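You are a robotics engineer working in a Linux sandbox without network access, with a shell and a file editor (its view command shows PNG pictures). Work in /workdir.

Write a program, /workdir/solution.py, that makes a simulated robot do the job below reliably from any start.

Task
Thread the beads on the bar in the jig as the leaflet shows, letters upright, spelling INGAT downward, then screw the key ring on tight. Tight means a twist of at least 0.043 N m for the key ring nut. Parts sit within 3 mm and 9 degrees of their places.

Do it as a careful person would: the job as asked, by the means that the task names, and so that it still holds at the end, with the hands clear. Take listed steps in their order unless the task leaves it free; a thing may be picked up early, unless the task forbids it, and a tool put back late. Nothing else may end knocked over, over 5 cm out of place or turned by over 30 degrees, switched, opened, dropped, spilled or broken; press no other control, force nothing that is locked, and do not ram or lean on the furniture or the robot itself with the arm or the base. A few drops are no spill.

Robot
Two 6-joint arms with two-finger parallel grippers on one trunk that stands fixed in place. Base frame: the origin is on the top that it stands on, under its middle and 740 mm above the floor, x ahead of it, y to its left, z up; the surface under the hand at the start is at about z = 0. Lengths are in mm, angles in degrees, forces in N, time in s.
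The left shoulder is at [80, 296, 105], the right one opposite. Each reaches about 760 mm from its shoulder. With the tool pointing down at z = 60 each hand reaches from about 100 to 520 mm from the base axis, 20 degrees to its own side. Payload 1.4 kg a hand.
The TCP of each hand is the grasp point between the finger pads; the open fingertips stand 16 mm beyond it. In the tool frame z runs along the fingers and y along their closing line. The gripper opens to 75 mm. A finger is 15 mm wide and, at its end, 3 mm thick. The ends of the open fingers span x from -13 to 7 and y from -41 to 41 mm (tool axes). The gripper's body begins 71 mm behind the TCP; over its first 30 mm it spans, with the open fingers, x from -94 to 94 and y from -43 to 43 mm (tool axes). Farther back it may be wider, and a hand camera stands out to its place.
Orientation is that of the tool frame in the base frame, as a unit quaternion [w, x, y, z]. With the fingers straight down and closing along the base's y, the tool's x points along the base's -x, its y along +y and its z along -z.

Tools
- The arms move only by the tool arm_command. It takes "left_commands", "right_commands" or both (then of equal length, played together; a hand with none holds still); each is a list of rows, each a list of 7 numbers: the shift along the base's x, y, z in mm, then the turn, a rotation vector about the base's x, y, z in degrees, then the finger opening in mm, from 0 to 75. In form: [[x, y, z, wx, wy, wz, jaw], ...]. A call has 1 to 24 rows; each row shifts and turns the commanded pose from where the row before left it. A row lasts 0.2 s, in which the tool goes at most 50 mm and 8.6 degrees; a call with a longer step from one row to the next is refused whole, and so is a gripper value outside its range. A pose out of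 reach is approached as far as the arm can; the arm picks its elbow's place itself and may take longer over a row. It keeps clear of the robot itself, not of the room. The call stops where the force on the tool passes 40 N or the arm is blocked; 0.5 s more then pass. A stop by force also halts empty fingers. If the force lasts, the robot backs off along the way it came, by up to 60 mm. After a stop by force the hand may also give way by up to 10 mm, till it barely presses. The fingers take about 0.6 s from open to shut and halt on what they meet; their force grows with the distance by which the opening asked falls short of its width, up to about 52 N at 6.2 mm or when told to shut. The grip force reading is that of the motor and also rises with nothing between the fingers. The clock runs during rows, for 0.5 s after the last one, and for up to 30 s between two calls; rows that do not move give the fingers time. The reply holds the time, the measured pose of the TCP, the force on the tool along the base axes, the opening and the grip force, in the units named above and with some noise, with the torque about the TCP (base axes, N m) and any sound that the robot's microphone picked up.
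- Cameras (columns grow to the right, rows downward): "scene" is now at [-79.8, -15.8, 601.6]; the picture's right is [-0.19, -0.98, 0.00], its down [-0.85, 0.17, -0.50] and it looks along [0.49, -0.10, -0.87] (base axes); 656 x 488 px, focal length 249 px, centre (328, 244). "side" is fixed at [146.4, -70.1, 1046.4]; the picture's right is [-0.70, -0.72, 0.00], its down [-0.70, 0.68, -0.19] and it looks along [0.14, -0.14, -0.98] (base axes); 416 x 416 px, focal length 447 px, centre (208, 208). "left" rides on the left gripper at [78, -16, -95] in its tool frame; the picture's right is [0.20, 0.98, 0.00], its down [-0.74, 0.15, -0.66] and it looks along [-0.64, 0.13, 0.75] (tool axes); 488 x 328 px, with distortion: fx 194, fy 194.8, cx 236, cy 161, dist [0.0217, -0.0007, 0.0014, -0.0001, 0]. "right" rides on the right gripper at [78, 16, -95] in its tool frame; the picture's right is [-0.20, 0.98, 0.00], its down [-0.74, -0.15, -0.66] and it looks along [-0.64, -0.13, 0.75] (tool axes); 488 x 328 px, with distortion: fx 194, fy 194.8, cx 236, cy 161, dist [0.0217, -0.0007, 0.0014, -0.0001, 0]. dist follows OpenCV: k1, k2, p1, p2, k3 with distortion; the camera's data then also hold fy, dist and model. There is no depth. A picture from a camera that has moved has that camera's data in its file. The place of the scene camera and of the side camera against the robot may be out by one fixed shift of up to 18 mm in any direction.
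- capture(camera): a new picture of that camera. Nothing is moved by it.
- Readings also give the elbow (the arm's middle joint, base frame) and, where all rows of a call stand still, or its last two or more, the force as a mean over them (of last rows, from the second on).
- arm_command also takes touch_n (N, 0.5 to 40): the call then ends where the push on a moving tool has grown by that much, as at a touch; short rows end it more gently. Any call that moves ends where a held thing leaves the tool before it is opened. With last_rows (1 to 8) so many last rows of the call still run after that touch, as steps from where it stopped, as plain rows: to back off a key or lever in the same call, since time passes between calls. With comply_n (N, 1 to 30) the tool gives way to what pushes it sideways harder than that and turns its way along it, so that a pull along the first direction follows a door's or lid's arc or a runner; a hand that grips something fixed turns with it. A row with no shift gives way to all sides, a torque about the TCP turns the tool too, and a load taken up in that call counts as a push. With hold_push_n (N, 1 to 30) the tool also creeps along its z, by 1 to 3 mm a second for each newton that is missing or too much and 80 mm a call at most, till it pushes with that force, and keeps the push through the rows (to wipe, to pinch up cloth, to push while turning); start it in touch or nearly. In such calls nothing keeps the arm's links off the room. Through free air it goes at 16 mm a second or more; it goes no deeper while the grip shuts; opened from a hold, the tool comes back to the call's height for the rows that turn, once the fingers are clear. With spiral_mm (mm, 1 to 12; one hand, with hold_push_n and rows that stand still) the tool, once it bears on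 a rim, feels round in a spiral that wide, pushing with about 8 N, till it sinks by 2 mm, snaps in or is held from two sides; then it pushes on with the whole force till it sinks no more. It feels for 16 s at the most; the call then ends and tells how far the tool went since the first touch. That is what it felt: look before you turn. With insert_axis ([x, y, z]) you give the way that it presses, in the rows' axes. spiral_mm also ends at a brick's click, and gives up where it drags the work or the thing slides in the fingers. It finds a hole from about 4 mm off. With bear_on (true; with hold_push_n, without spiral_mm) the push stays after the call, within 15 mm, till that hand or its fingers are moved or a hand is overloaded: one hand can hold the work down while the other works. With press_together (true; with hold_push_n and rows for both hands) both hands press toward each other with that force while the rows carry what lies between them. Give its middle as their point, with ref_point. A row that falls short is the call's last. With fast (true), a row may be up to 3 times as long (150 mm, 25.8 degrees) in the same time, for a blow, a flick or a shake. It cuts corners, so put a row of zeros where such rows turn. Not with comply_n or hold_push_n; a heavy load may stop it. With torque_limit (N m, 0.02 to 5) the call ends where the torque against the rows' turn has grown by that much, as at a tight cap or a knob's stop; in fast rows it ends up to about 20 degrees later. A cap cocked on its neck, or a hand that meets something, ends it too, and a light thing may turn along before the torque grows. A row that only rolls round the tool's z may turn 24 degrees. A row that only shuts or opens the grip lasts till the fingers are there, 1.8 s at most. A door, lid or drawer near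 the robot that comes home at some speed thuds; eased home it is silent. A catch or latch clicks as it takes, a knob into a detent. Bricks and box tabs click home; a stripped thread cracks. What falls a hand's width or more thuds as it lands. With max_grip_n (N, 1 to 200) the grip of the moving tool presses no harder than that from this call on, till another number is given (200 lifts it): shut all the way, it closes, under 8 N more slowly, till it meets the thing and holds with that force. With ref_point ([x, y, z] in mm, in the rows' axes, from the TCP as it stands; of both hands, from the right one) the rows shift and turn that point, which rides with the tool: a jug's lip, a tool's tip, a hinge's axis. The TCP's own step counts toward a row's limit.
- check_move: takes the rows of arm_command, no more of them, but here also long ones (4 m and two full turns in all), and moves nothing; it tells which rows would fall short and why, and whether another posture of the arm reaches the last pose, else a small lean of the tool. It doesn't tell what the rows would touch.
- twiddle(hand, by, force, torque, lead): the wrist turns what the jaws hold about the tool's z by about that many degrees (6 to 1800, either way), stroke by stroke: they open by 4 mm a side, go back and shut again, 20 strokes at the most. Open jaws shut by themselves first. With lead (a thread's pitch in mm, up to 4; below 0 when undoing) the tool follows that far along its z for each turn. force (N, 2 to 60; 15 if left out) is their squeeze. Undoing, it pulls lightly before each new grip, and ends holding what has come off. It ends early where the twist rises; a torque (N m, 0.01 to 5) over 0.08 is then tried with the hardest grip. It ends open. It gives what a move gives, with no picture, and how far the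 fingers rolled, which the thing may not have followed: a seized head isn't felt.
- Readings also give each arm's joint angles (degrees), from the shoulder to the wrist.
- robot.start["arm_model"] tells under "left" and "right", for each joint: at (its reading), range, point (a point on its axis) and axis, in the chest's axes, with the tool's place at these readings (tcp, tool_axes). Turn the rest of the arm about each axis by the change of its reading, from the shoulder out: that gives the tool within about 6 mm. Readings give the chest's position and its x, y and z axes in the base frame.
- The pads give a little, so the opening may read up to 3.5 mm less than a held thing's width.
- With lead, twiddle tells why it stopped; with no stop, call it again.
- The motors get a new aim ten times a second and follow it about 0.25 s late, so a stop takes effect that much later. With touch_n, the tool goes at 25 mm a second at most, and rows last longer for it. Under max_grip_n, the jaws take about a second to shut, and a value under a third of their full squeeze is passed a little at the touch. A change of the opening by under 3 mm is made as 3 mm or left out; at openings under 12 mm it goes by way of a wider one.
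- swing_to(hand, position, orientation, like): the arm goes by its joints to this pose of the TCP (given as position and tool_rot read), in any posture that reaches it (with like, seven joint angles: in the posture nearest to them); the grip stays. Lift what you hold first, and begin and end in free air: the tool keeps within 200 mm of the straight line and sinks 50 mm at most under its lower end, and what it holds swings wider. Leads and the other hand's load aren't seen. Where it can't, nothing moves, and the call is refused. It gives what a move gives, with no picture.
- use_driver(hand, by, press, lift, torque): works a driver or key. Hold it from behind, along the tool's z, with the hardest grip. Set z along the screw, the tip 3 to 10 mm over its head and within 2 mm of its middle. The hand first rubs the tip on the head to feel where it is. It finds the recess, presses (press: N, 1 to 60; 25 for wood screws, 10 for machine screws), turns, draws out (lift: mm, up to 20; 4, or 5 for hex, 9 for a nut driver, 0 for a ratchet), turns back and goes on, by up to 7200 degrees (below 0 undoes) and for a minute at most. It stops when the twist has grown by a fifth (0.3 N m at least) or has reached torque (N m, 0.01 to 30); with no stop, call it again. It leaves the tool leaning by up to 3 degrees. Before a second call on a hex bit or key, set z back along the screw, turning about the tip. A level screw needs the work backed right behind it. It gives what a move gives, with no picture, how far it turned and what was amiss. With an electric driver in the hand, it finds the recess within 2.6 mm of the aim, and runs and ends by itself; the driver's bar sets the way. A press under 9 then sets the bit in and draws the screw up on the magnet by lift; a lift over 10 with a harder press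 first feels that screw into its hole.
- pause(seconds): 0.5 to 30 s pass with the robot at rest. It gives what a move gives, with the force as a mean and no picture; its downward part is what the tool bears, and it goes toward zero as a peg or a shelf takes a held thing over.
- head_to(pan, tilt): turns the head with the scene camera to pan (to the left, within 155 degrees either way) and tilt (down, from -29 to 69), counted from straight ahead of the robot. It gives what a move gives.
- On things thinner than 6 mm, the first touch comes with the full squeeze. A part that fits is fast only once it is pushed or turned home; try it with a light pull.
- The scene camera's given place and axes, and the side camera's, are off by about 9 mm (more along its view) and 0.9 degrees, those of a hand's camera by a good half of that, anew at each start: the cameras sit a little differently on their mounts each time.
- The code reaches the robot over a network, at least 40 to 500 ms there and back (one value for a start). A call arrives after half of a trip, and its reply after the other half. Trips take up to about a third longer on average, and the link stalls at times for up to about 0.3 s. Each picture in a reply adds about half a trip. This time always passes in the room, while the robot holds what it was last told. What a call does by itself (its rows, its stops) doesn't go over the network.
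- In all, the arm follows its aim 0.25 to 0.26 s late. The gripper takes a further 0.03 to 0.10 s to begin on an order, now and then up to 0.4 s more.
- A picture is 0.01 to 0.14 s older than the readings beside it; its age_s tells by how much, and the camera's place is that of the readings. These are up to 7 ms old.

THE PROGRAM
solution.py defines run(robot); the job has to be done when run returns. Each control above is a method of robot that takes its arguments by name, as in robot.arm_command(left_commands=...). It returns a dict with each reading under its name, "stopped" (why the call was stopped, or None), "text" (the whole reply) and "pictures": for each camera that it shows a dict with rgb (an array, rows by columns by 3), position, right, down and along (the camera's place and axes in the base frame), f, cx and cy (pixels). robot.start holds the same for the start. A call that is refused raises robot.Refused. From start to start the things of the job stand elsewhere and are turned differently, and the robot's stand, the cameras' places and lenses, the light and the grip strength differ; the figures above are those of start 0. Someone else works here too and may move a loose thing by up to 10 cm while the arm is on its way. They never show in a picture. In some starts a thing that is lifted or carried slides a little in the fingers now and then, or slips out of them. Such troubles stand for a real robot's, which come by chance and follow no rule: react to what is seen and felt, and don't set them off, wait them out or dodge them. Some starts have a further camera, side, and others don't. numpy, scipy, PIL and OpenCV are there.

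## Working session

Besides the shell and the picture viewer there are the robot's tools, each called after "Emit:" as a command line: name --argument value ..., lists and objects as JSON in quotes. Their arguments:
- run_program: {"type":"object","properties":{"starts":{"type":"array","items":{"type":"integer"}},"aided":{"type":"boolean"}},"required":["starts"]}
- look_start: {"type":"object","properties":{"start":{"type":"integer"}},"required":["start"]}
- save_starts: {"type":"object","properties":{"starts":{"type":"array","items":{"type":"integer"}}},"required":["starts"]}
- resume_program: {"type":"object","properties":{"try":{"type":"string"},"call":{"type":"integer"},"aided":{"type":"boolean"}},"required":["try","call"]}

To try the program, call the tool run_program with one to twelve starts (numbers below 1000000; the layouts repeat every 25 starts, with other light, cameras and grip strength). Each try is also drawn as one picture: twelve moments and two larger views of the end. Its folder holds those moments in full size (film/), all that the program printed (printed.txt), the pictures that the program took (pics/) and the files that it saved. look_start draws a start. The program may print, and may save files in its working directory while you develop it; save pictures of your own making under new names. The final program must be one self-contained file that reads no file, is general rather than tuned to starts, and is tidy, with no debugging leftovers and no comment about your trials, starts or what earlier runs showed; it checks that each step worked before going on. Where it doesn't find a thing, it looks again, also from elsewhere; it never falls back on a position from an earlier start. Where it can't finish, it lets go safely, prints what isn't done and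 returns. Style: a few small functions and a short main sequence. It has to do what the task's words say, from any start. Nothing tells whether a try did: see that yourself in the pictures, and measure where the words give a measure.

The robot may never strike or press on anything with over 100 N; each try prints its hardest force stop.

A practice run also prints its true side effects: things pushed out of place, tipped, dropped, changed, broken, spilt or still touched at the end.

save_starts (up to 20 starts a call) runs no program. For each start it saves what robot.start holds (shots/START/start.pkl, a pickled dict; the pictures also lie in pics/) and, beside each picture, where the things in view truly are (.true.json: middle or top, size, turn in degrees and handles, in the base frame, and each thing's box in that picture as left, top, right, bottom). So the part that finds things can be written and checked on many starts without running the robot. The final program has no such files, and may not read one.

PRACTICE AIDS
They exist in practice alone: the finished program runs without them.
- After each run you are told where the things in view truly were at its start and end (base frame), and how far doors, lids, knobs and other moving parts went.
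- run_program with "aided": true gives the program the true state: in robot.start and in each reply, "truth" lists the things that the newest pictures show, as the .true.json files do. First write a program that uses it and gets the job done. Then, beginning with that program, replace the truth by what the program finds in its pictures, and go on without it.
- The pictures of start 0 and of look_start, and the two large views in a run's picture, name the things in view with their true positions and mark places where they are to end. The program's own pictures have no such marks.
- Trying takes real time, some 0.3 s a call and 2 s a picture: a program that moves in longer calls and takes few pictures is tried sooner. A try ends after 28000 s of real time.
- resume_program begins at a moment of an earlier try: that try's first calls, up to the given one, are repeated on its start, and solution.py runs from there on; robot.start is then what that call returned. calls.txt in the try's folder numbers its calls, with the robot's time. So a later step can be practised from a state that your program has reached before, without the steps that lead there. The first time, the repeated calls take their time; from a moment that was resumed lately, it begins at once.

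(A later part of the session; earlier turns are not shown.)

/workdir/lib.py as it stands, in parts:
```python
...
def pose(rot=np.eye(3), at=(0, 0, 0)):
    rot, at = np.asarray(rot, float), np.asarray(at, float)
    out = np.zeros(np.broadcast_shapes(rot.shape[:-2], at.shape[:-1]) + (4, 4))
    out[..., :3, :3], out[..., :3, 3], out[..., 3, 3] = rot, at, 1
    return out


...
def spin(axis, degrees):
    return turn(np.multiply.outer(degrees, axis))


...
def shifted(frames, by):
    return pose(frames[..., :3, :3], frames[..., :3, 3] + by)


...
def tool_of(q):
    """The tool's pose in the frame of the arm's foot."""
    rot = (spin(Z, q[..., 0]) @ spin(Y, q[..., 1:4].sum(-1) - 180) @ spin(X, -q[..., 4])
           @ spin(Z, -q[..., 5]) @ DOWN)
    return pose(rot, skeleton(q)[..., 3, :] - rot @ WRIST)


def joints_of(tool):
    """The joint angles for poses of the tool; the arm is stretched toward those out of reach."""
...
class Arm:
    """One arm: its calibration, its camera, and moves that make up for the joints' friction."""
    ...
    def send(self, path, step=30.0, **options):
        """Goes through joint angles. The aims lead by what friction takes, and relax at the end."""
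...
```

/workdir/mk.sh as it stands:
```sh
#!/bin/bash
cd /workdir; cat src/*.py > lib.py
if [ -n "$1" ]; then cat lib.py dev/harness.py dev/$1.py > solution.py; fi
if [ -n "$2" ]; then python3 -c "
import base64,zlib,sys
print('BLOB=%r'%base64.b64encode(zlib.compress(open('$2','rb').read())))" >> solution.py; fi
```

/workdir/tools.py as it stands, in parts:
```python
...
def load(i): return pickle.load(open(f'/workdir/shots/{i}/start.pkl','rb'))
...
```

```bash
cd /workdir && cat runs/061_start409/solution.py | head -60; cat runs/061_start409/printed.txt | cut -c1-250 | head -70; cat runs/062_start409/solution.py | tail -40; cat runs/062_start409/printed.txt | cut -c1-250| head -70
```

```text
def run(robot):
    print(robot.start["stopped"])
    print(robot.start["text"])
    for rows in ([[0,0,0,0,0,0,30]]*5, [[0,0,10,0,0,0,30]]*3+[[0,0,0,0,0,0,30]]*3, [[0,0,-10,0,0,0,30]]*3+[[0,0,0,0,0,0,30]]*3):
        r = robot.arm_command(right_commands=rows)
        print(r["stopped"], r["right_position"], r["right_joint angles"], [l for l in r["text"].split("\n") if l.split(":")[0] not in r])
None
clock: 710.4
left_position: [225.9, 298.8, 182.4]
left_tool_rot: [0.132, 0.001, 0.991, 0.003]
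left_ft_force: [0.5, 0.6, 0.4]
left_torque: [0.02, -0.02, -0.02]
left_opening: 75.1
left_gripper_force: 0.1
left_joint angles: [0.7, -25.3, 0.0, 110.1, 80.1, 90.5, 0.5]
left_elbow: [-32.8, 300.9, 344.0]
right_position: [500.5, -470.8, 86.1]
right_tool_rot: [0.104, 0.038, 0.993, -0.048]
right_ft_force: [-2.4, 1.0, -1.0]
right_torque: [0.01, -0.03, 0.0]
right_opening: 27.3
right_gripper_force: 0.1
right_joint angles: [-19.2, 46.4, 0.0, 47.8, 72.9, 91.7, -15.1]
right_elbow: [258.8, -368.8, 286.8]
right joints allow a turn about the tool's z of: [130.0, -100.0]
chest position: [0.0, 0.0, 104.9]
chest axes: [[1.0, 0.0, 0.0], [0.0, 1.0, 0.0], [0.0, 0.0, 1.0]]
head pan, tilt: [-7.4, 61.1]
stops so far: 1
None [500.9, -470.8, 86.4] [-19.2, 46.5, 0.0, 47.5, 73.0, 91.7, -15.1] []
None [523.9, -478.3, 128.6] [-19.1, 48.4, 0.0, 34.9, 76.5, 91.7, -15.1] []
None [500.3, -470.4, 75.6] [-19.2, 47.8, 0.0, 47.5, 73.0, 91.7, -15.1] []
def run(robot):
    seen = set(l.split(":")[0] for l in robot.start["text"].split("\n"))
    print(robot.start["right_position"], robot.start["right_joint angles"])
    for row in [[0,0,5]]*8+[[0,0,-5]]*8+[[-10,0,0]]*4+[[0,0,10]]*4:
        r = robot.arm_command(right_commands=[row+[0,0,0,30]]+[[0,0,0,0,0,0,30]]*2)
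        q = r["right_joint angles"]
        print(row, r["stopped"], r["right_position"], q[1], q[3], q[4], round(q[1]+q[3]+q[4],1), r["right_ft_force"], [l for l in r["text"].split("\n") if l.split(":")[0] not in seen])
[500.5, -470.8, 86.1] [-19.2, 46.4, 0.0, 47.8, 72.9, 91.7, -15.1]
[0, 0, 5] None [502.5, -471.3, 90.9] 46.2 47.0 73.1 166.3 [-2.9, 0.8, -1.0] ['left_mean force: [0.12, 0.21, -0.06]', 'right_mean force: [-2.82, 1.06, -1.38]']
[0, 0, 5] None [502.5, -471.4, 100.0] 46.0 45.3 74.4 165.7 [-3.2, 0.9, -1.2] ['left_mean force: [-0.01, -0.16, 0.13]', 'right_mean force: [-3.48, 0.96, -1.42]']
[0, 0, 5] None [502.4, -471.1, 109.8] 45.9 43.2 76.0 165.1 [-4.1, 0.8, -1.3] ['left_mean force: [-0.01, 0.01, 0.31]', 'right_mean force: [-4.01, 1.16, -1.58]']
[0, 0, 5] None [502.7, -471.3, 114.7] 46.7 40.7 77.8 165.2 [-4.4, 0.3, -2.2] ['left_mean force: [0.13, 0.22, 0.18]', 'right_mean force: [-4.11, 1.39, -1.64]']
[0, 0, 5] None [511.5, -474.4, 120.4] 47.5 38.1 77.4 163.0 [-4.2, 1.4, -2.3] ['left_mean force: [0.22, 0.04, -0.18]', 'right_mean force: [-4.35, 1.53, -1.82]']
[0, 0, 5] None [521.8, -477.9, 127.9] 48.2 35.4 76.7 160.3 [-4.3, 2.0, -1.4] ['left_mean force: [-0.04, 0.11, -0.04]', 'right_mean force: [-4.14, 1.4, -2.19]']
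[0, 0, 5] None [537.1, -483.1, 136.6] 49.5 31.8 75.1 156.4 [-5.0, 2.0, -2.3] ['left_mean force: [-0.08, 0.13, -0.38]', 'right_mean force: [-4.62, 1.66, -2.8]']
[0, 0, 5] None [555.3, -489.3, 143.9] 51.1 28.2 72.7 152.0 [-4.8, 1.6, -3.6] ['left_mean force: [-0.11, -0.07, 0.0]', 'right_mean force: [-4.51, 1.53, -3.39]']
[0, 0, -5] None [543.8, -485.0, 114.2] 53.2 29.7 75.0 157.9 [3.8, -0.6, -0.7] ['left_mean force: [0.3, -0.09, 0.43]', 'right_mean force: [2.08, -1.18, -0.17]']
[0, 0, -5] None [527.0, -479.4, 105.9] 51.8 33.6 76.7 162.1 [3.3, -0.9, -0.7] ['left_mean force: [-0.21, -0.09, 0.01]', 'right_mean force: [3.36, -1.32, 0.16]']
[0, 0, -5] None [517.1, -476.1, 98.0] 51.3 36.2 77.5 165.0 [3.9, -1.2, 0.4] ['left_mean force: [0.18, -0.06, 0.01]', 'right_mean force: [3.81, -1.39, 0.77]']
[0, 0, -5] None [508.1, -472.8, 91.5] 50.7 38.7 77.9 167.3 [3.6, -1.9, 1.4] ['left_mean force: [0.16, -0.33, 0.35]', 'right_mean force: [4.2, -1.1, 0.81]']
[0, 0, -5] None [501.5, -470.5, 87.0] 49.8 41.4 77.6 168.8 [5.0, -0.8, 0.4] ['left_mean force: [0.19, -0.02, -0.16]', 'right_mean force: [4.41, -1.63, 0.85]']
[0, 0, -5] None [501.5, -470.6, 82.8] 49.3 43.2 76.2 168.7 [5.2, -1.4, 0.3] ['left_mean force: [0.07, -0.07, 0.05]', 'right_mean force: [4.11, -1.75, 1.17]']
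[0, 0, -5] None [501.3, -470.6, 77.3] 48.9 45.3 74.6 168.8 [4.2, -1.3, 1.5] ['left_mean force: [-0.04, 0.22, 0.31]', 'right_mean force: [4.64, -2.06, 1.07]']
[0, 0, -5] None [501.1, -470.4, 73.0] 48.4 47.0 73.2 168.6 [3.8, -0.6, 0.5] ['left_mean force: [0.15, -0.03, -0.07]', 'right_mean force: [4.18, -1.48, 0.9]']
[-10, 0, 0] None [492.9, -469.4, 75.1] 45.2 52.3 70.9 168.4 [4.1, -1.1, 0.3] ['left_mean force: [-0.02, 0.5, -0.03]', 'right_mean force: [3.73, -1.51, 0.65]']
[-10, 0, 0] None [484.2, -467.5, 75.8] 42.2 57.4 68.8 168.4 [3.5, -1.3, 1.3] ['left_mean force: [0.3, -0.07, -0.08]', 'right_mean force: [3.82, -1.13, 0.72]']
[-10, 0, 0] None [475.2, -465.3, 76.2] 39.3 62.0 67.0 168.3 [3.0, -0.2, 0.6] ['left_mean force: [0.32, 0.15, -0.24]', 'right_mean force: [3.72, -0.92, 0.63]']
[-10, 0, 0] None [464.3, -466.5, 76.3] 36.6 66.6 65.1 168.3 [3.5, -1.1, 1.0] ['left_mean force: [-0.02, -0.04, -0.07]', 'right_mean force: [3.36, -0.64, 0.68]']
[0, 0, 10] None [462.9, -466.3, 78.5] 36.4 66.2 65.9 168.5 [-0.3, 0.4, -1.2] ['left_mean force: [0.2, -0.27, -0.21]', 'right_mean force: [0.01, 0.32, -1.29]']
[0, 0, 10] None [463.7, -466.3, 92.6] 36.3 63.3 68.3 167.9 [0.3, 0.2, -0.8] ['left_mean force: [-0.06, -0.16, 0.24]', 'right_mean force: [-0.26, 0.38, -1.09]']
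[0, 0, 10] None [464.1, -466.5, 106.8] 36.1 60.4 70.9 167.4 [-1.0, 0.3, -0.6] ['left_mean force: [0.08, 0.04, 0.1]', 'right_mean force: [-0.68, 0.85, -1.03]']
[0, 0, 10] None [464.1, -466.6, 122.7] 35.9 57.2 73.6 166.7 [-2.8, 1.4, -0.9] ['left_mean force: [0.28, 0.2, 0.23]', 'right_mean force: [-1.68, 0.69, -1.12]']
```

```bash
cd /workdir && export OMP_NUM_THREADS=1 && cat > x4.py <<'E'
import pickle
import numpy as np
np.set_printoptions(precision=1,suppress=True,linewidth=220)
out=pickle.load(open('tmp/x3.pkl','rb'))
for o in sorted(out,key=lambda o:o[4][2]):
    if o[4][2]<48 and o[4][3]>70: print(o[0],o[1][0],o[2],o[3],o[4],o[5]-o[4])
q=np.array([o[4] for o in out])
print([(t,(q[:,2]<t).sum()) for t in (30,35,40,45,50)])
E
python3 x4.py
```

```text
036_start112 l 23 0 [-57.5  60.9  26.4  74.    2.5  32.3] [ 0.1  0.6 -0.1  0.1  0.1 -0.2]
043_start140 r 238 0 [ 2.1 59.7 29.3 76.6 18.7 35.3] [-0.1 -0.4  0.2 -0.9  0.4  0. ]
041_start132 r 226 0 [  1.2  58.6  30.6  73.2   5.6 -42.1] [-0.  -0.4  0.5  0.2  0.2  0. ]
047_start173 r 147 0 [-0.3 57.  31.7 79.6 13.4 46.2] [ 0.  -0.3  0.7 -0.5  0.   0.3]
050_start226 l 262 0 [-14.1  57.8  32.   75.6  17.8  41.5] [ 0.1  0.5  0.1 -0.1 -0.3 -0.1]
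046_start171 r 223 0 [-5.8 56.9 32.9 75.1  5.6 42.4] [ 0.1  0.   0.4  0.9  0.2 -0.2]
039_start116 l 388 0 [-31.7  56.9  33.1  79.  -12.9 -58.9] [-0.   0.6 -0.5  0.3  0.1 -0.1]
044_start139 l 127 0 [-72.8  56.   33.1  80.5   1.3 -41.9] [-0.   0.9 -1.8  1.2 -0.3  0.1]
054_start309 r 270 0 [-16.6  56.3  33.3  80.1  -2.7 -41.1] [ 0.1  0.5 -0.4 -5.2  0.1 -0.3]
056_start321 r 112 0 [  0.4  57.2  33.3  75.  -12.8 -38.8] [ 0.1 -0.  -0.1  0.2  0.  -0.1]
039_start116 l 386 0 [-27.6  56.7  33.7  77.4  -1.9 -41.7] [-0.1  0.  -0.  -0.2  0.2 -0.1]
043_start146 r 215 0 [ -3.   55.1  33.7  74.8  -8.4 -52.1] [-0.  -0.   0.5 -0.4  0.   0.1]
038_start117 r 401 1 [ 6.5 51.  34.4 71.3 -4.7 43.4] [ 1.   0.3 -1.6  0.3  2.2 -0.9]
047_start173 r 153 0 [-0.5 55.6 34.7 74.9  8.5 29.6] [-0.1 -0.2 -0.1  0.2 -0.1 -0.2]
056_start323 r 185 0 [-0.6 55.6 34.7 74.9  8.4 29.5] [ 0.   0.4 -0.5  0.5  0.3 -0. ]
056_start321 r 262 0 [  0.6  56.5  35.1  72.4   0.1 -55.6] [-0.   0.1 -0.5 -0.1 -0.2 -0.1]
036_start112 l 59 0 [-44.9  57.7  35.1  71.8  13.8 -51.2] [ 0.1  0.6 -0.4  0.8  0.2  0.2]
043_start138 r 172 0 [10.  55.  35.2 75.2  2.2  8.1] [-0.   1.3  0.6  0.3 -0.2 -0.1]
043_start140 r 240 0 [  1.2  56.3  35.8  74.6  -4.  -50.9] [-0.  -0.5  1.1 -0.5  0.2 -0.3]
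046_start156 l 193 0 [-61.9  42.6  35.9  76.7   4.7  16.3] [-0.   0.4 -0.3 -0.5  0.1  0.1]
050_start237 l 24 0 [-58.   55.7  36.   70.9   3.7  52.4] [ 0.1  0.  -0.3 -0.3 -0.   0. ]
039_start103 l 146 0 [-72.2  54.4  36.1  74.6   4.6 -28.6] [-0.1 -0.4  0.2 -0.3 -0.  -0. ]
036_start113 r 254 0 [10.1 54.  36.8 74.3  1.8  6.6] [-0.1 -0.2  0.3 -0.1 -0.1  0.1]
039_start116 l 40 0 [-65.6  55.   37.1  80.4 -11.6   2. ] [ 0.1  0.7 -1.3  1.1 -0.   0.2]
043_start138 r 237 0 [ -2.3  53.6  37.3  75.7  -2.9 -46.7] [-0.1 -0.8 -0.1 -0.4 -0.1 -0.2]
045_start166 l 230 0 [-31.5  54.8  37.3  75.9 -12.4 -54.8] [-0.   0.9 -1.7  1.   0.1 -0. ]
038_start116 l 240 0 [-33.4  54.6  37.7  77.7  -7.5 -48.2] [-0.   0.1 -0.2  0.2  0.1 -0.1]
036_start112 l 25 0 [-46.7  55.1  37.7  71.7   8.6 -58.3] [ 0.1  0.7 -0.4  0.5 -0.1  0.1]
041_start129 l 165 0 [-40.3  53.8  37.8  81.2 -17.9 -49.7] [-0.  -0.  -0.3 -2.4 -0.2 -0.2]
038_start116 l 236 0 [-33.7  54.7  38.   75.9  -8.6 -39.6] [-0.1 -0.2 -0.   0.   0.1  0. ]
060_start409 r 241 0 [-12.8  55.1  38.1  75.5   6.  -34.7] [ 0.1  0.3 -0.5 -0.1 -0.   0.1]
040_start131 l 88 0 [-70.1  47.5  38.4  76.3   8.8  53.2] [ 0.  -0.1  0.1 -0.3 -0.  -0.1]
054_start316 l 260 0 [-34.3  53.1  38.5  73.6   3.3  46.7] [ 0.1 -0.5 -0.2  0.  -0.2  0.2]
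056_start340 r 256 0 [-6.8 54.2 38.5 74.   0.3 46.4] [-0.   0.  -0.4 -0.3  0.  -0.2]
044_start139 l 113 0 [-54.8  46.3  38.6  74.8  -2.1  85.7] [-0.  -0.2  0.4 -0.4 -0.2  0. ]
041_start132 r 224 0 [-10.4  54.   38.7  70.2  -4.5  42.1] [-0.  -0.1 -0.3  0.2  0.3  0.2]
046_start176 l 227 0 [-15.6  53.5  39.2  73.4  15.7  50.1] [-0.1 -0.3  0.1  0.   0.   0.2]
050_start237 l 361 0 [-60.5  46.5  39.2  74.3   1.4 -64.4] [ 0.1 -0.2  0.2 -0.4  0.   0.1]
050_start226 l 266 0 [-15.7  53.4  39.2  73.1  15.3  48.6] [ 0.1 -0.  -0.5  0.1  0.3  0.2]
044_start139 l 136 0 [-73.5  53.7  39.3  84.1  24.7  86.9] [-0.  -0.1  0.3 -0.1  0.1 -0.2]
044_start141 l 272 0 [-31.   53.8  39.4  73.9  12.1  51.5] [-0.1  0.7 -0.2  0.7  0.  -0.1]
040_start129 l 53 0 [-32.8  53.9  39.5  81.5  25.4  52.1] [ 0.   1.1  0.8 -4.8 -0.2  0.1]
045_start156 l 178 0 [-62.8  39.8  39.6  76.2   2.2  58.7] [-0.1  0.   0.7 -0.5  0.1 -0.2]
044_start141 l 270 0 [-31.2  51.1  39.8  74.3  -9.6 -44.8] [ 0.1 -0.7  1.3 -0.5  0.2  0.1]
043_start146 r 26 0 [ -8.4  53.   40.3  77.2  -8.3 -44.8] [ 0.  -0.1  0.4 -0.2  0.3 -0.1]
056_start321 r 110 0 [ 2.7 52.7 40.6 73.8 11.6 43.2] [ 0.   0.2  0.2 -0.2  0.1  0.2]
056_start340 r 260 0 [-12.4  55.6  40.9  71.4 -41.1 -53.8] [-0.2  0.8 -0.6  0.9  0.1  0. ]
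046_start171 r 27 0 [ -8.4  52.7  40.9  76.3  -7.6 -41.6] [ 0.  -0.4  0.8 -0.8 -0.2  0.1]
040_start131 l 94 0 [-57.9  45.4  41.   80.4   7.9  45.9] [ 0.  -0.   0.4 -0.1  0.   0.3]
054_start315 r 17 0 [ -7.8  49.3  41.   82.9 -18.9  11. ] [ 0.1 -0.  -0.1 -0.1  0.4  0. ]
040_start127 r 24 0 [ 17.8  52.6  41.3  78.1  -0.2 -39.6] [-0.2 -0.2 -0.1  0.1 -0.3 -0.3]
039_start103 l 23 0 [-49.6  52.8  41.7  83.1  22.2  52.4] [-0.1  0.2  0.  -0.  -0.1 -0.2]
056_start321 r 22 0 [-12.9  52.1  42.5  76.8   2.9  41. ] [ 0.2  0.7 -0.6  0.7  0.   0.4]
040_start131 l 86 0 [-64.5  41.2  42.9  71.7   0.4  -0.8] [-0.  -0.2  0.5 -0.   0.1 -0.2]
041_start134 r 251 0 [-27.7  53.5  43.1  73.2  -4.6  37.5] [-0.1  1.1 -0.4 -0.5  0.2  0. ]
036_start113 r 304 0 [-11.7  51.3  43.5  72.2  -2.5  37.3] [-0.1  1.4 -0.2  0.5  0.2 -0.2]
043_start140 r 87 0 [-0.9 52.7 43.8 78.4 -3.3 52.3] [-0.2 -0.   0.6 -0.3  0.1 -0.3]
041_start132 r 136 0 [  7.1  51.1  44.1  73.8 -14.  -46. ] [-0.1 -0.5  0.8 -0.6 -0.2 -0. ]
056_start322 r 15 0 [ -8.2  47.3  44.5  82.7 -20.2  10.7] [-0.3  0.2 -0.2 -0.2 -0.1  0.1]
056_start321 r 27 0 [ -8.3  50.6  44.8  71.3  -1.7 -15.9] [-0.  -0.6  1.1 -0.6  0.  -0.1]
039_start122 r 14 0 [ -8.   47.5  45.1  81.7 -20.2  11.7] [-0.  -0.6  1.  -0.4  0.2 -0.1]
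040_start129 r 590 1 [ 60.5  39.4  45.3  77.5   1.  -91.5] [ 0.8 -2.   6.5 -3.6  1.9  1.9]
045_start166 l 228 0 [-25.6  50.1  45.6  70.3   2.1 -43.6] [-0.3  0.2  0.1 -0.   0.2 -0.2]
043_start147 r 14 0 [ -7.3  45.2  45.6  83.3 -20.2  12.3] [ 0.   0.6 -0.9  0.5  0.1  0. ]
047_start170 r 14 0 [ -8.   46.6  46.1  79.2 -18.7  10.3] [ 0.1  0.6 -0.9  0.6  0.5 -0.3]
050_start237 l 359 0 [-74.4  40.6  46.1  80.9  17.7 -37.7] [-0.1  0.1  0.2  0.2 -0.3  0.1]
041_start132 r 132 0 [ 2.5 51.3 46.1 70.6 -5.1 29.2] [ 0.1 -0.   0.4 -0.   0.2  0.1]
056_start340 r 15 0 [ -7.8  45.3  46.2  82.  -19.1   9.6] [-0.   0.1 -0.5  0.3  0.3  0. ]
041_start133 r 260 0 [ -6.9  49.9  46.4  74.9   6.1 -48. ] [-0.1 -0.4  0.4 -0.1 -0.2  0. ]
041_start133 r 86 0 [-23.   50.7  46.4  82.1  -6.7 -54.4] [-0.1  0.1 -0.3 -0.9 -0.1 -0.1]
036_start114 r 359 0 [ 22.2  49.3  47.   82.6  -4.8 -42.6] [ 0.1 -0.5  0.7 -0.3  0.1  0.2]
047_start153 l 16 0 [-79.1  40.9  47.   79.9  -3.1  23.8] [-0.1 -0.3  0.3 -0.3  0.2 -0. ]
040_start129 l 205 0 [-17.   47.9  47.3  76.1  -7.3 -45.4] [-0.1  0.4 -1.2  0.9 -0.   0.1]
046_start156 r 129 0 [-12.6  49.   47.4  74.5 -24.6 -49.8] [ 0.1  0.3  0.   0.2 -0.1  0.1]
056_start340 r 110 0 [  3.6  48.1  47.5  75.5 -17.1 -51.1] [ 0.   0.1 -0.5  0.5  0.1 -0.1]
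043_start140 r 14 0 [ -6.8  45.   47.5  80.1 -18.5  12.7] [ 0.  -0.  -0.   0.5  0.1  0.3]
044_start144 r 15 0 [ 2.1 43.5 47.6 76.6 -4.  70.5] [-0.   0.2 -0.3 -0.1  0.1  0.2]
056_start323 r 14 0 [15.5 41.8 48.  82.5 -2.3  9.5] [-0.3 -0.5  1.3 -0.8 -0.2 -0. ]
[(30, np.int64(9)), (35, np.int64(30)), (40, np.int64(65)), (45, np.int64(102)), (50, np.int64(160))]
```

View /workdir/runs/062_start409/film.png

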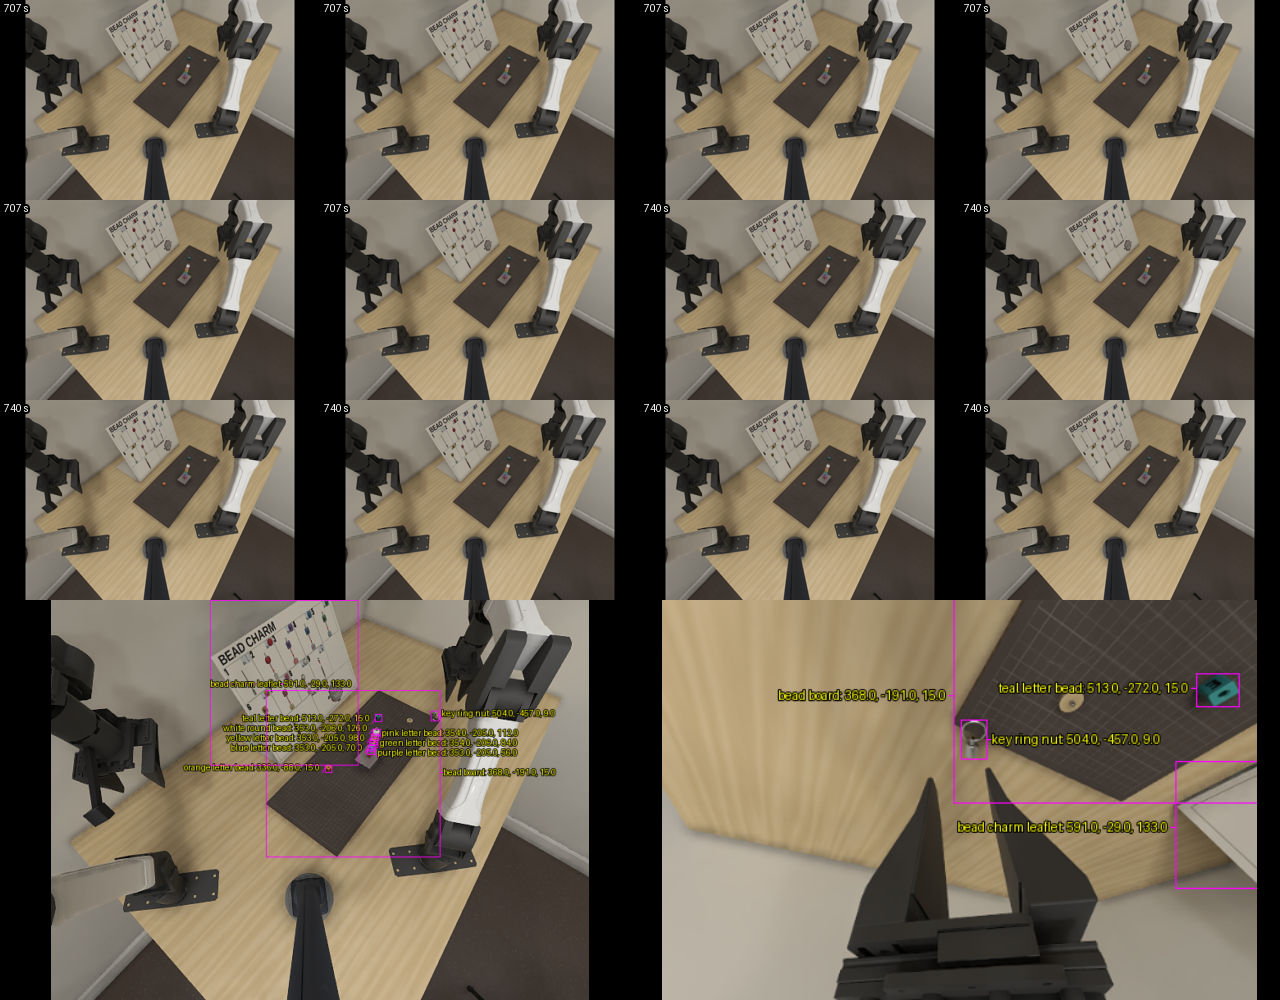

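```bash
cd /workdir && cat > dev/reach.py <<'E'
def main(robot):
    arm=Arm(robot,'right',np.eye(4))
    for pan in (-19,-8,-30):
        q=np.array([pan,46.4,47.8,72.9,1.7,-15])
        arm.send([np.r_[pan,20,70,72,0,0],q])
        base=tool_of(q)
        for dz in (0,15,25,35,42):
            goal=joints_of(shifted(base,dz*Z))
            arm.send([goal],step=8)
            r=robot.log[-1][2]
            print(pan,dz,goal,arm.q-goal,r['right_ft_force'],r['right_torque'],arm.stopped)
        arm.send([q,np.r_[pan,20,70,72,0,0]])
E
./mk.sh reach
```

```text
(no output)
```

Emit:
run_program --starts '[409,407]' --aided true

```text
start 409: the program ran to its end; ended at 57 s after 21 calls; force stops 0; side effects: none; picture: runs/063_start409/film.png
truly, at the start (base frame, mm): red flower bead middle [418.0, -329.0, 15.0], turned -136.0 degrees; purple letter bead middle [259.0, -88.0, 15.0], turned -99.0 degrees; blue letter bead middle [383.0, -397.0, 7.0], turned -149.0 degrees; green letter bead middle [447.0, -109.0, 15.0], turned 63.0 degrees; yellow letter bead middle [215.0, -62.0, 15.0], turned -151.0 degrees; pink letter bead middle [338.0, -153.0, 15.0], turned 118.0 degrees; white round bead middle [232.0, -191.0, 15.0], turned -103.0 degrees; key ring nut middle [504.0, -457.0, 9.0], turned -110.0 degrees; charm bar middle [354.0, -205.0, 76.0], turned -45.0 degrees; teal letter bead middle [513.0, -272.0, 15.0], turned -55.0 degrees; bead board middle [368.0, -191.0, 15.0], turned -45.0 degrees; orange letter bead middle [336.0, -88.0, 15.0], turned -48.0 degrees; bead charm leaflet middle [591.0, -29.0, 133.0], turned -43.0 degrees
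truly, at the end (base frame, mm): red flower bead middle [418.0, -329.0, 15.0], turned -136.0 degrees; purple letter bead middle [259.0, -88.0, 15.0], turned -99.0 degrees; blue letter bead middle [383.0, -397.0, 7.0], turned -149.0 degrees; green letter bead middle [447.0, -109.0, 15.0], turned 63.0 degrees; yellow letter bead middle [215.0, -62.0, 15.0], turned -151.0 degrees; pink letter bead middle [338.0, -153.0, 15.0], turned 118.0 degrees; white round bead middle [232.0, -191.0, 15.0], turned -103.0 degrees; key ring nut middle [504.0, -457.0, 9.0], turned -110.0 degrees; teal letter bead middle [513.0, -272.0, 15.0], turned -55.0 degrees; charm bar middle [354.0, -205.0, 76.0], turned -45.0 degrees; bead charm leaflet middle [591.0, -29.0, 133.0], turned -43.0 degrees; orange letter bead middle [336.0, -88.0, 15.0], turned -48.0 degrees; bead board middle [368.0, -191.0, 15.0], turned -45.0 degrees
-19 0 [-19.   46.4  47.8  72.9   1.7 -15. ] [-0.03  0.65 -0.84  1.01  0.13  0.04] [1.7, -1.2, 0.7] [0.0, 0.03, -0.01] False
-19 15 [-19.    47.69  42.02  77.39   1.7  -15.  ] [-0.13 -0.13  0.1  -0.   -0.28 -0.14] [-3.0, 1.2, -1.3] [-0.03, -0.02, -0.02] False
-19 25 [-19.    49.04  37.21  80.85   1.7  -15.  ] [-0.02 -0.48  0.72 -3.37  0.02  0.02] [-1.6, -0.4, -0.6] [-0.01, -0.06, 0.01] False
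-19 35 [-19.    51.14  30.91  85.05   1.7  -15.  ] [ 0.    1.08 -0.63 -9.88 -0.06  0.  ] [2.4, -0.8, -0.4] [-0.12, -0.31, 0.01] False
-19 42 [-19.    53.7   24.3   89.11   1.7  -15.  ] [ -0.07   0.53   7.35 -18.29  -0.01   0.02] [-15.4, 5.0, -9.3] [-0.19, -0.53, -0.02] False
-8 0 [ -8.   46.4  47.8  72.9   1.7 -15. ] [ 0.01  0.26  0.84 -0.13 -0.03 -0.08] [-1.6, -0.4, -1.5] [-0.01, 0.01, -0.04] False
-8 15 [ -8.    47.69  42.02  77.39   1.7  -15.  ] [ 0.07  0.11 -0.5   0.76 -0.01  0.07] [1.2, -0.8, 0.2] [0.02, 0.01, -0.03] False
-8 25 [ -8.    49.04  37.21  80.85   1.7  -15.  ] [ 0.05  0.62 -1.24 -3.85  0.06 -0.06] [0.6, -0.4, -0.1] [-0.01, -0.18, -0.02] False
-8 35 [ -8.    51.14  30.91  85.05   1.7  -15.  ] [ -0.01   0.58  -0.48 -10.27   0.     0.09] [-1.3, -0.2, -0.5] [-0.04, -0.36, 0.04] False
-8 42 [ -8.    53.7   24.3   89.11   1.7  -15.  ] [  0.07   0.05   7.74 -18.55   0.03   0.14] [-15.3, 2.5, -9.4] [-0.02, -0.5, -0.03] False
-30 0 [-30.   46.4  47.8  72.9   1.7 -15. ] [ 0.04  0.01  0.77 -0.31  0.11 -0.13] [-0.7, 0.7, -1.0] [-0.04, -0.02, 0.01] False
-30 15 [-30.    47.69  42.02  77.39   1.7  -15.  ] [-0.02 -0.06 -0.43  0.43 -0.12 -0.17] [-0.5, 0.0, -0.5] [-0.01, 0.02, -0.01] False
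-30 25 [-30.    49.04  37.21  80.85   1.7  -15.  ] [ 0.05 -0.59  0.86 -2.76  0.02 -0.1 ] [-2.8, 1.6, -1.6] [-0.06, -0.08, 0.0] False
-30 35 [-30.    51.14  30.91  85.05   1.7  -15.  ] [ 0.1   1.19 -1.79 -9.3   0.06  0.23] [0.0, -0.3, -1.1] [-0.19, -0.31, 0.0] False
-30 42 [-30.    53.7   24.3   89.11   1.7  -15.  ] [  0.11   1.95   3.33 -16.34   0.05   0.02] [-2.9, 1.7, -4.5] [-0.25, -0.42, 0.03] False

start 407: the program ran to its end; ended at 63 s after 21 calls; force stops 0; side effects: none; picture: runs/063_start407/film.png
truly, at the start (base frame, mm): red flower bead middle [582.0, -252.0, 15.0], turned -18.0 degrees; purple letter bead middle [482.0, -233.0, 15.0], turned -116.0 degrees; blue letter bead middle [442.0, -421.0, 15.0], turned 74.0 degrees; green letter bead middle [215.0, 34.0, 15.0], turned 130.0 degrees; yellow letter bead middle [546.0, -226.0, 15.0], turned 53.0 degrees; pink letter bead middle [358.0, -117.0, 15.0], turned 123.0 degrees; white round bead middle [297.0, -112.0, 15.0], turned 173.0 degrees; key ring nut middle [586.0, -347.0, 15.0], turned -85.0 degrees; charm bar middle [354.0, -205.0, 76.0], turned -45.0 degrees; bead board middle [368.0, -191.0, 15.0], turned -45.0 degrees; teal letter bead middle [513.0, -272.0, 15.0], turned -55.0 degrees; orange letter bead middle [336.0, -88.0, 15.0], turned -48.0 degrees; bead charm leaflet middle [545.0, 19.0, 133.0], turned -45.0 degrees
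truly, at the end (base frame, mm): red flower bead middle [582.0, -252.0, 15.0], turned -18.0 degrees; purple letter bead middle [482.0, -233.0, 15.0], turned -116.0 degrees; blue letter bead middle [442.0, -421.0, 15.0], turned 74.0 degrees; green letter bead middle [215.0, 34.0, 15.0], turned 130.0 degrees; yellow letter bead middle [546.0, -226.0, 15.0], turned 53.0 degrees; pink letter bead middle [358.0, -117.0, 15.0], turned 123.0 degrees; white round bead middle [297.0, -112.0, 15.0], turned 173.0 degrees; key ring nut middle [586.0, -347.0, 15.0], turned -85.0 degrees; teal letter bead middle [513.0, -272.0, 15.0], turned -55.0 degrees; charm bar middle [354.0, -205.0, 76.0], turned -45.0 degrees; bead board middle [368.0, -191.0, 15.0], turned -45.0 degrees; bead charm leaflet middle [545.0, 19.0, 133.0], turned -45.0 degrees; orange letter bead middle [336.0, -88.0, 15.0], turned -48.0 degrees
-19 0 [-19.   46.4  47.8  72.9   1.7 -15. ] [-0.07  0.16  0.15 -0.22  0.16  0.11] [0.7, -0.8, 0.6] [-0.01, 0.03, 0.0] False
-19 15 [-19.    47.69  42.02  77.39   1.7  -15.  ] [-0.09 -0.49  0.96 -0.89 -0.14 -0.01] [-1.4, 0.5, -0.4] [-0.01, -0.04, 0.02] False
-19 25 [-19.    49.04  37.21  80.85   1.7  -15.  ] [ 0.09  0.11  0.49 -0.51  0.17  0.03] [-2.1, 1.2, -1.6] [-0.01, 0.0, 0.01] False
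-19 35 [-19.    51.14  30.91  85.05   1.7  -15.  ] [-0.05 -0.19  0.31 -0.33 -0.06  0.03] [-0.6, 1.5, -0.6] [0.01, -0.01, -0.04] False
-19 42 [-19.    53.7   24.3   89.11   1.7  -15.  ] [-0.02 -0.65  2.29 -2.8  -0.11 -0.06] [0.6, -0.1, 0.4] [0.01, -0.04, 0.01] False
-8 0 [ -8.   46.4  47.8  72.9   1.7 -15. ] [ 0.04 -0.34  0.62 -0.27  0.02 -0.08] [1.4, -0.2, 1.3] [0.0, 0.0, -0.01] False
-8 15 [ -8.    47.69  42.02  77.39   1.7  -15.  ] [ 0.04 -0.15  1.04 -0.63 -0.04  0.05] [0.8, 0.2, 0.0] [0.04, 0.01, -0.01] False
-8 25 [ -8.    49.04  37.21  80.85   1.7  -15.  ] [-0.06 -0.01  0.59  0.12  0.16  0.06] [-3.8, 1.3, -2.6] [0.0, 0.01, 0.02] False
-8 35 [ -8.    51.14  30.91  85.05   1.7  -15.  ] [ 0.02 -0.12  0.58 -0.22  0.05 -0.21] [-1.6, 0.0, -0.4] [0.01, 0.0, 0.01] False
-8 42 [ -8.    53.7   24.3   89.11   1.7  -15.  ] [ 0.04 -0.82  2.69 -3.04  0.03  0.02] [-1.7, -0.2, -1.8] [0.02, -0.02, -0.01] False
-30 0 [-30.   46.4  47.8  72.9   1.7 -15. ] [-0.14  0.09 -0.14  0.05  0.04  0.04] [-0.3, 0.2, -0.6] [0.03, 0.01, 0.0] False
-30 15 [-30.    47.69  42.02  77.39   1.7  -15.  ] [-0.04  0.05 -0.14  0.24 -0.03 -0.07] [-0.2, 1.0, -0.8] [0.0, 0.01, 0.04] False
-30 25 [-30.    49.04  37.21  80.85   1.7  -15.  ] [-0.01 -0.17  1.08 -0.66  0.02 -0.05] [0.1, -0.4, -1.1] [0.03, -0.01, 0.0] False
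-30 35 [-30.    51.14  30.91  85.05   1.7  -15.  ] [ 0.02 -0.72  1.28 -0.77 -0.04 -0.02] [-2.2, 0.9, -0.8] [0.0, -0.02, 0.03] False
-30 42 [-30.    53.7   24.3   89.11   1.7  -15.  ] [ 0.03  0.88 -1.7  -1.6   0.21  0.2 ] [0.2, -0.1, 0.2] [-0.01, -0.06, -0.02] False
```

```bash
cd /workdir && ./mk.sh && cp lib.py solution.py && export OMP_NUM_THREADS=1 && cat dev/full.py | head -80; cat > x5.py <<'E'
import pickle,glob,sys,re
from lib import *
np.set_printoptions(precision=1,suppress=True,linewidth=220)
def meas(r,s):
    rot=Rotation.from_quat(np.roll(r[s+"_tool_rot"],-1)).as_matrix()
    return pose(rot,r[s+"_position"])
for run in sys.argv[1:]:
    log,notes=pickle.load(open(f'runs/{run}/log.pkl','rb'))
    b=[t for t in log[0][2]['truth'] if t['name']=='bead board'][0]
    B=pose(spin(Z,b['yaw']),[*b['centre'][:2],0])
    print(run)
    rows=[]
    for n in notes:
        if n[1]=='look' and n[6]:
            i,s,tool=n[0],n[2],n[4]
            foot=pose(at=(60,300 if s=='left' else -300,0))
            r=[x for x in log[:i+1] if s+'_position' in x[2]][-1][2]
            q=joints_of(inv(foot)@meas(r,s)); t=joints_of(inv(foot)@B@tool)
            rows.append((s,i,q,t))
    for s,i,q,t in sorted(rows,key=lambda r:-r[3][3])[:9]: print(s[0],i,q,t,t-q)
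E
python3 x5.py 054_start309 060_start409 040_start129 041_start129 044_start139 047_start173
```

```text
import functools
EV=[]
def plain(x):
    if isinstance(x,Part): return dict(name=x.name,pose=x.pose)
    if isinstance(x,Arm): return dict(side=x.side,tool=x.tool(),held=x.held,q=x.q,opening=x.opening,load=x.load and x.load.name)
    if isinstance(x,Plan): return tuple(x)
    if isinstance(x,(np.ndarray,float,int,bool,str,np.floating,np.bool_)): return x
    if isinstance(x,tuple): return tuple(map(plain,x))
def traced(name):
    f=globals()[name]
    @functools.wraps(f)
    def g(*a,**k):
        R=ROBOT[0];i=len(R.log)-1;before=[plain(x) for x in a];t=time.process_time()
        try:
            r=f(*a,**k);R.note('call',name,i,before,[plain(x) for x in a],plain(r),None,time.process_time()-t);return r
        except Exception as e:
            R.note('call',name,i,before,[plain(x) for x in a],None,repr(e),time.process_time()-t);raise
    globals()[name]=g
for n in 'get_ready locate examine recognise inspect find approach take carry set_down slip_over_tip thread seat match_on_bar square_up plan_squaring free_hand best_plan mount regrip turn_hand screw_on'.split(): traced(n)
ROBOT=[None]
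def main(robot):
    ROBOT[0]=robot;job(robot)
    print('calls',len(robot.log),'cpu',round(time.process_time()),'MB',__import__('resource').getrusage(0).ru_maxrss//1024)
054_start309
r 21 [ 5.5 22.5 79.6 82.4  7.1 66.2] [ 5.2 27.6 73.  88.6  7.8 68.3] [-0.3  5.2 -6.6  6.2  0.7  2.1]
r 271 [-16.5  56.8  32.9  74.9  -2.7 -41.4] [-15.7  67.4  13.8  88.2  -2.3 -38.1] [  0.8  10.6 -19.1  13.3   0.4   3.3]
r 20 [ 5.5 22.5 79.6 82.4  7.1 66.2] [ 5.2 27.4 74.1 87.8  7.8 68.4] [-0.3  5.  -5.5  5.4  0.7  2.2]
r 212 [24.8 11.9 78.  81.6  5.7 -0.2] [23.4 15.8 73.9 86.7  6.4  1. ] [-1.3  3.9 -4.1  5.1  0.7  1.2]
r 267 [13.1 14.7 75.6 80.3 -7.   3.4] [12.3 19.2 70.5 86.1 -6.3  5.2] [-0.8  4.5 -5.2  5.8  0.7  1.8]
r 333 [ 23.9   4.4  90.7  79.8  -6.8 -92.5] [ 22.2   8.6  86.9  84.8  -5.9 -91.6] [-1.7  4.2 -3.8  5.   0.9  0.9]
r 342 [ 24.4   4.1  91.1  79.6  -6.9 -92.2] [ 22.8   8.4  87.2  84.8  -6.1 -91.1] [-1.6  4.3 -3.9  5.2  0.9  1. ]
r 349 [ 24.2   3.7  91.4  79.6  -6.9 -92.4] [ 22.6   7.9  87.6  84.6  -6.1 -91.3] [-1.6  4.2 -3.8  5.1  0.8  1.1]
r 369 [ 24.1   4.   91.7  79.2  -7.  -92.7] [ 22.6   8.3  87.8  84.3  -6.1 -91.6] [-1.5  4.3 -3.9  5.1  0.9  1.1]
060_start409
r 50 [30.7 34.1 73.7 83.3 16.   6.3] [29.1 38.8 67.  89.8 17.1  7.3] [-1.6  4.7 -6.7  6.5  1.1  1.1]
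r 242 [-12.7  55.4  37.5  75.4   6.  -34.6] [-12.2  66.4  17.5  89.8   6.3 -31.6] [  0.5  11.  -20.   14.4   0.3   3. ]
r 21 [ 4.8 22.6 78.7 83.3  7.2 66.5] [ 4.5 27.8 71.9 89.6  7.8 68.5] [-0.3  5.2 -6.8  6.3  0.7  2. ]
r 20 [ 4.8 22.6 78.7 83.3  7.2 66.5] [ 4.4 27.6 72.9 88.8  7.8 68.1] [-0.4  5.  -5.7  5.5  0.6  1.6]
r 236 [24.7 14.1 73.9 82.1  8.2  4.9] [23.6 18.  69.7 87.2  8.9  6.2] [-1.2  3.9 -4.2  5.1  0.7  1.2]
r 116 [36.2 12.6 82.2 81.6 20.5 24.6] [34.4 16.3 78.6 85.9 21.5 25.2] [-1.8  3.6 -3.6  4.3  0.9  0.6]
r 310 [ 24.2   4.1  90.9  79.6  -7.  -91.5] [ 22.7   8.3  87.1  84.6  -6.  -90.6] [-1.5  4.2 -3.8  5.1  1.   0.9]
r 303 [ 24.3   4.3  90.9  79.5  -6.9 -91.3] [ 22.8   8.4  87.2  84.5  -6.  -90.3] [-1.5  4.1 -3.7  5.   0.9  1. ]
r 317 [ 24.3   4.1  91.2  79.4  -6.9 -91. ] [ 22.7   8.3  87.5  84.5  -5.9 -90.1] [-1.6  4.2 -3.7  5.   0.9  0.9]
040_start129
l 54 [-32.7  55.   40.4  76.7  25.2  52.2] [-30.7  65.   23.1  90.5  25.7  52.9] [  2.   10.  -17.3  13.8   0.5   0.7]
l 116 [-37.   39.   62.7  81.5  11.6  47.5] [-34.6  45.   54.   90.4  11.9  48.3] [ 2.4  6.  -8.7  8.9  0.3  0.7]
l 173 [-55.9  17.   71.7  83.1  -8.9  -1.9] [-52.6  20.1  68.9  88.7  -7.9   0.1] [ 3.3  3.2 -2.8  5.6  1.   1.9]
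l 462 [-74.9  27.6  66.2  82.2  19.8  22.4] [-71.4  29.9  64.9  88.7  20.   24.6] [ 3.4  2.3 -1.3  6.5  0.2  2.1]
l 206 [-17.1  48.3  46.1  77.   -7.4 -45.4] [-15.9  56.8  31.8  88.7  -6.4 -45.6] [  1.2   8.5 -14.3  11.7   0.9  -0.2]
l 471 [ -8.3  26.2  69.5  80.5  -6.9 -50.8] [ -7.2  32.   61.7  88.1  -5.9 -51.5] [ 1.1  5.8 -7.7  7.5  1.  -0.7]
l 3 [-45.5   1.   87.7  83.4   1.1  -0.3] [-41.    4.6  86.5  87.8   1.2   2.5] [ 4.5  3.6 -1.2  4.5  0.1  2.7]
l 5 [-27.   19.2  84.1  81.6  13.4  55.7] [-24.8  24.   79.5  87.4  14.   56.5] [ 2.2  4.8 -4.7  5.9  0.7  0.8]
l 25 [-60.5  37.4  65.3  81.1 -14.4 -41. ] [-57.4  40.9  61.   87.4 -14.1 -39.3] [ 3.1  3.6 -4.4  6.3  0.3  1.7]
041_start129
l 166 [-40.3  53.8  37.5  78.8 -18.1 -50. ] [-38.1  62.9  21.6  90.7 -17.2 -49.1] [  2.2   9.1 -16.   11.9   0.9   0.8]
l 40 [-50.6  40.2  61.7  82.1  11.8  50.3] [-47.7  45.1  54.9  90.4  12.   51.7] [ 2.9  4.9 -6.8  8.4  0.1  1.4]
l 272 [-59.2  18.1  71.7  83.2 -13.3  -6.6] [-55.9  21.1  69.3  88.6 -12.6  -4.7] [ 3.3  3.  -2.5  5.3  0.8  1.8]
l 191 [-59.9  18.   73.5  83.3 -13.6 -14.1] [-56.6  20.9  71.1  88.5 -12.8 -12.2] [ 3.3  2.9 -2.4  5.2  0.7  1.9]
l 352 [-49.8  20.5  67.4  81.9  -3.8  -3.6] [-46.8  24.3  63.4  88.3  -3.   -2.3] [ 3.1  3.8 -4.   6.3  0.8  1.4]
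l 3 [-45.5   0.9  87.6  83.3   1.1  -0.3] [-41.    4.4  86.4  87.8   1.2   2.5] [ 4.5  3.6 -1.3  4.5  0.1  2.7]
l 5 [-27.   19.1  84.3  81.5  13.5  55.7] [-24.7  24.   79.6  87.3  14.2  56.5] [ 2.3  4.9 -4.8  5.9  0.7  0.8]
l 297 [-59.8  17.3  72.3  82.4 -16.6 -12.9] [-56.6  19.6  70.7  87.  -15.8 -10.9] [ 3.3  2.3 -1.6  4.6  0.8  1.9]
l 25 [-59.3  37.2  67.1  80.  -13.8 -44.9] [-56.2  40.9  62.5  86.4 -13.4 -43. ] [ 3.1  3.8 -4.5  6.3  0.4  1.8]
044_start139
l 137 [-73.6  53.6  39.6  84.   24.7  86.7] [-72.9  54.7  38.8  85.5  24.9  87.7] [ 0.7  1.1 -0.7  1.5  0.2  0.9]
r 457 [ 31.3   4.8  91.6  84.7  -6.5 -93.6] [ 31.6   4.1  91.9  84.6  -6.4 -92.6] [ 0.3 -0.6  0.2 -0.2  0.2  1. ]
r 479 [ 31.5   4.4  92.2  84.4  -6.2 -93.5] [ 31.9   3.8  92.6  84.2  -5.9 -92.4] [ 0.5 -0.7  0.3 -0.2  0.3  1.1]
r 501 [ 31.6   4.6  92.4  84.1  -6.3 -94. ] [ 32.    4.   92.6  84.1  -6.  -92.9] [ 0.3 -0.6  0.2 -0.1  0.3  1.1]
r 464 [ 31.6   4.1  92.4  84.3  -6.2 -93.8] [ 31.9   3.3  92.9  84.   -6.  -92.7] [ 0.3 -0.8  0.5 -0.3  0.2  1. ]
r 472 [ 31.6   4.2  92.5  84.2  -6.2 -93.8] [ 32.    3.4  92.8  83.9  -6.  -92.8] [ 0.4 -0.7  0.4 -0.2  0.2  1. ]
r 494 [ 31.4   4.3  92.5  84.1  -6.2 -93.9] [ 31.8   3.5  92.9  83.9  -6.1 -92.8] [ 0.4 -0.8  0.5 -0.2  0.2  1.1]
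r 486 [ 31.5   4.2  92.5  84.   -6.3 -93.8] [ 32.    3.4  92.8  83.8  -6.  -92.7] [ 0.5 -0.7  0.3 -0.2  0.3  1.1]
r 508 [ 31.6   3.9  92.9  83.9  -6.1 -93.7] [ 31.9   3.2  93.2  83.7  -5.9 -92.6] [ 0.3 -0.7  0.4 -0.2  0.2  1.2]
047_start173
r 442 [ 26.3  17.3  75.7  85.4  -6.1 -92.9] [ 25.7  18.8  73.9  87.8  -6.3 -92.1] [-0.6  1.5 -1.8  2.3 -0.3  0.8]
r 482 [ 26.4  17.3  76.2  85.1  -6.  -92.9] [ 25.7  18.8  74.3  87.4  -6.1 -92.1] [-0.7  1.5 -1.8  2.3 -0.1  0.8]
r 459 [ 26.2  17.5  76.1  84.9  -6.  -93. ] [ 25.6  18.9  74.3  87.1  -6.1 -92.2] [-0.6  1.5 -1.7  2.2 -0.1  0.7]
r 451 [ 26.4  17.   76.2  84.8  -5.8 -92.4] [ 26.   18.5  74.5  87.   -5.9 -91.6] [-0.5  1.4 -1.7  2.2 -0.1  0.8]
r 489 [ 26.4  17.   76.8  84.7  -6.1 -92.8] [ 25.8  18.4  75.1  86.8  -6.1 -92. ] [-0.5  1.4 -1.6  2.1 -0.1  0.8]
r 467 [ 26.4  16.6  76.8  84.7  -5.9 -92.7] [ 25.8  17.9  75.2  86.8  -6.1 -92. ] [-0.7  1.3 -1.6  2.1 -0.2  0.7]
r 475 [ 26.4  17.1  76.6  84.6  -5.8 -92.9] [ 25.8  18.4  75.   86.7  -6.  -92.1] [-0.6  1.4 -1.6  2.1 -0.2  0.8]
r 515 [ 26.4  17.3  76.9  84.4  -5.8 -92.9] [ 25.7  18.8  75.1  86.7  -6.1 -92.2] [-0.7  1.5 -1.8  2.3 -0.2  0.7]
r 530 [ 26.2  16.9  77.1  84.4  -6.  -93.1] [ 25.6  18.4  75.2  86.7  -6.1 -92.2] [-0.6  1.5 -1.9  2.3 -0.1  0.9]
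```

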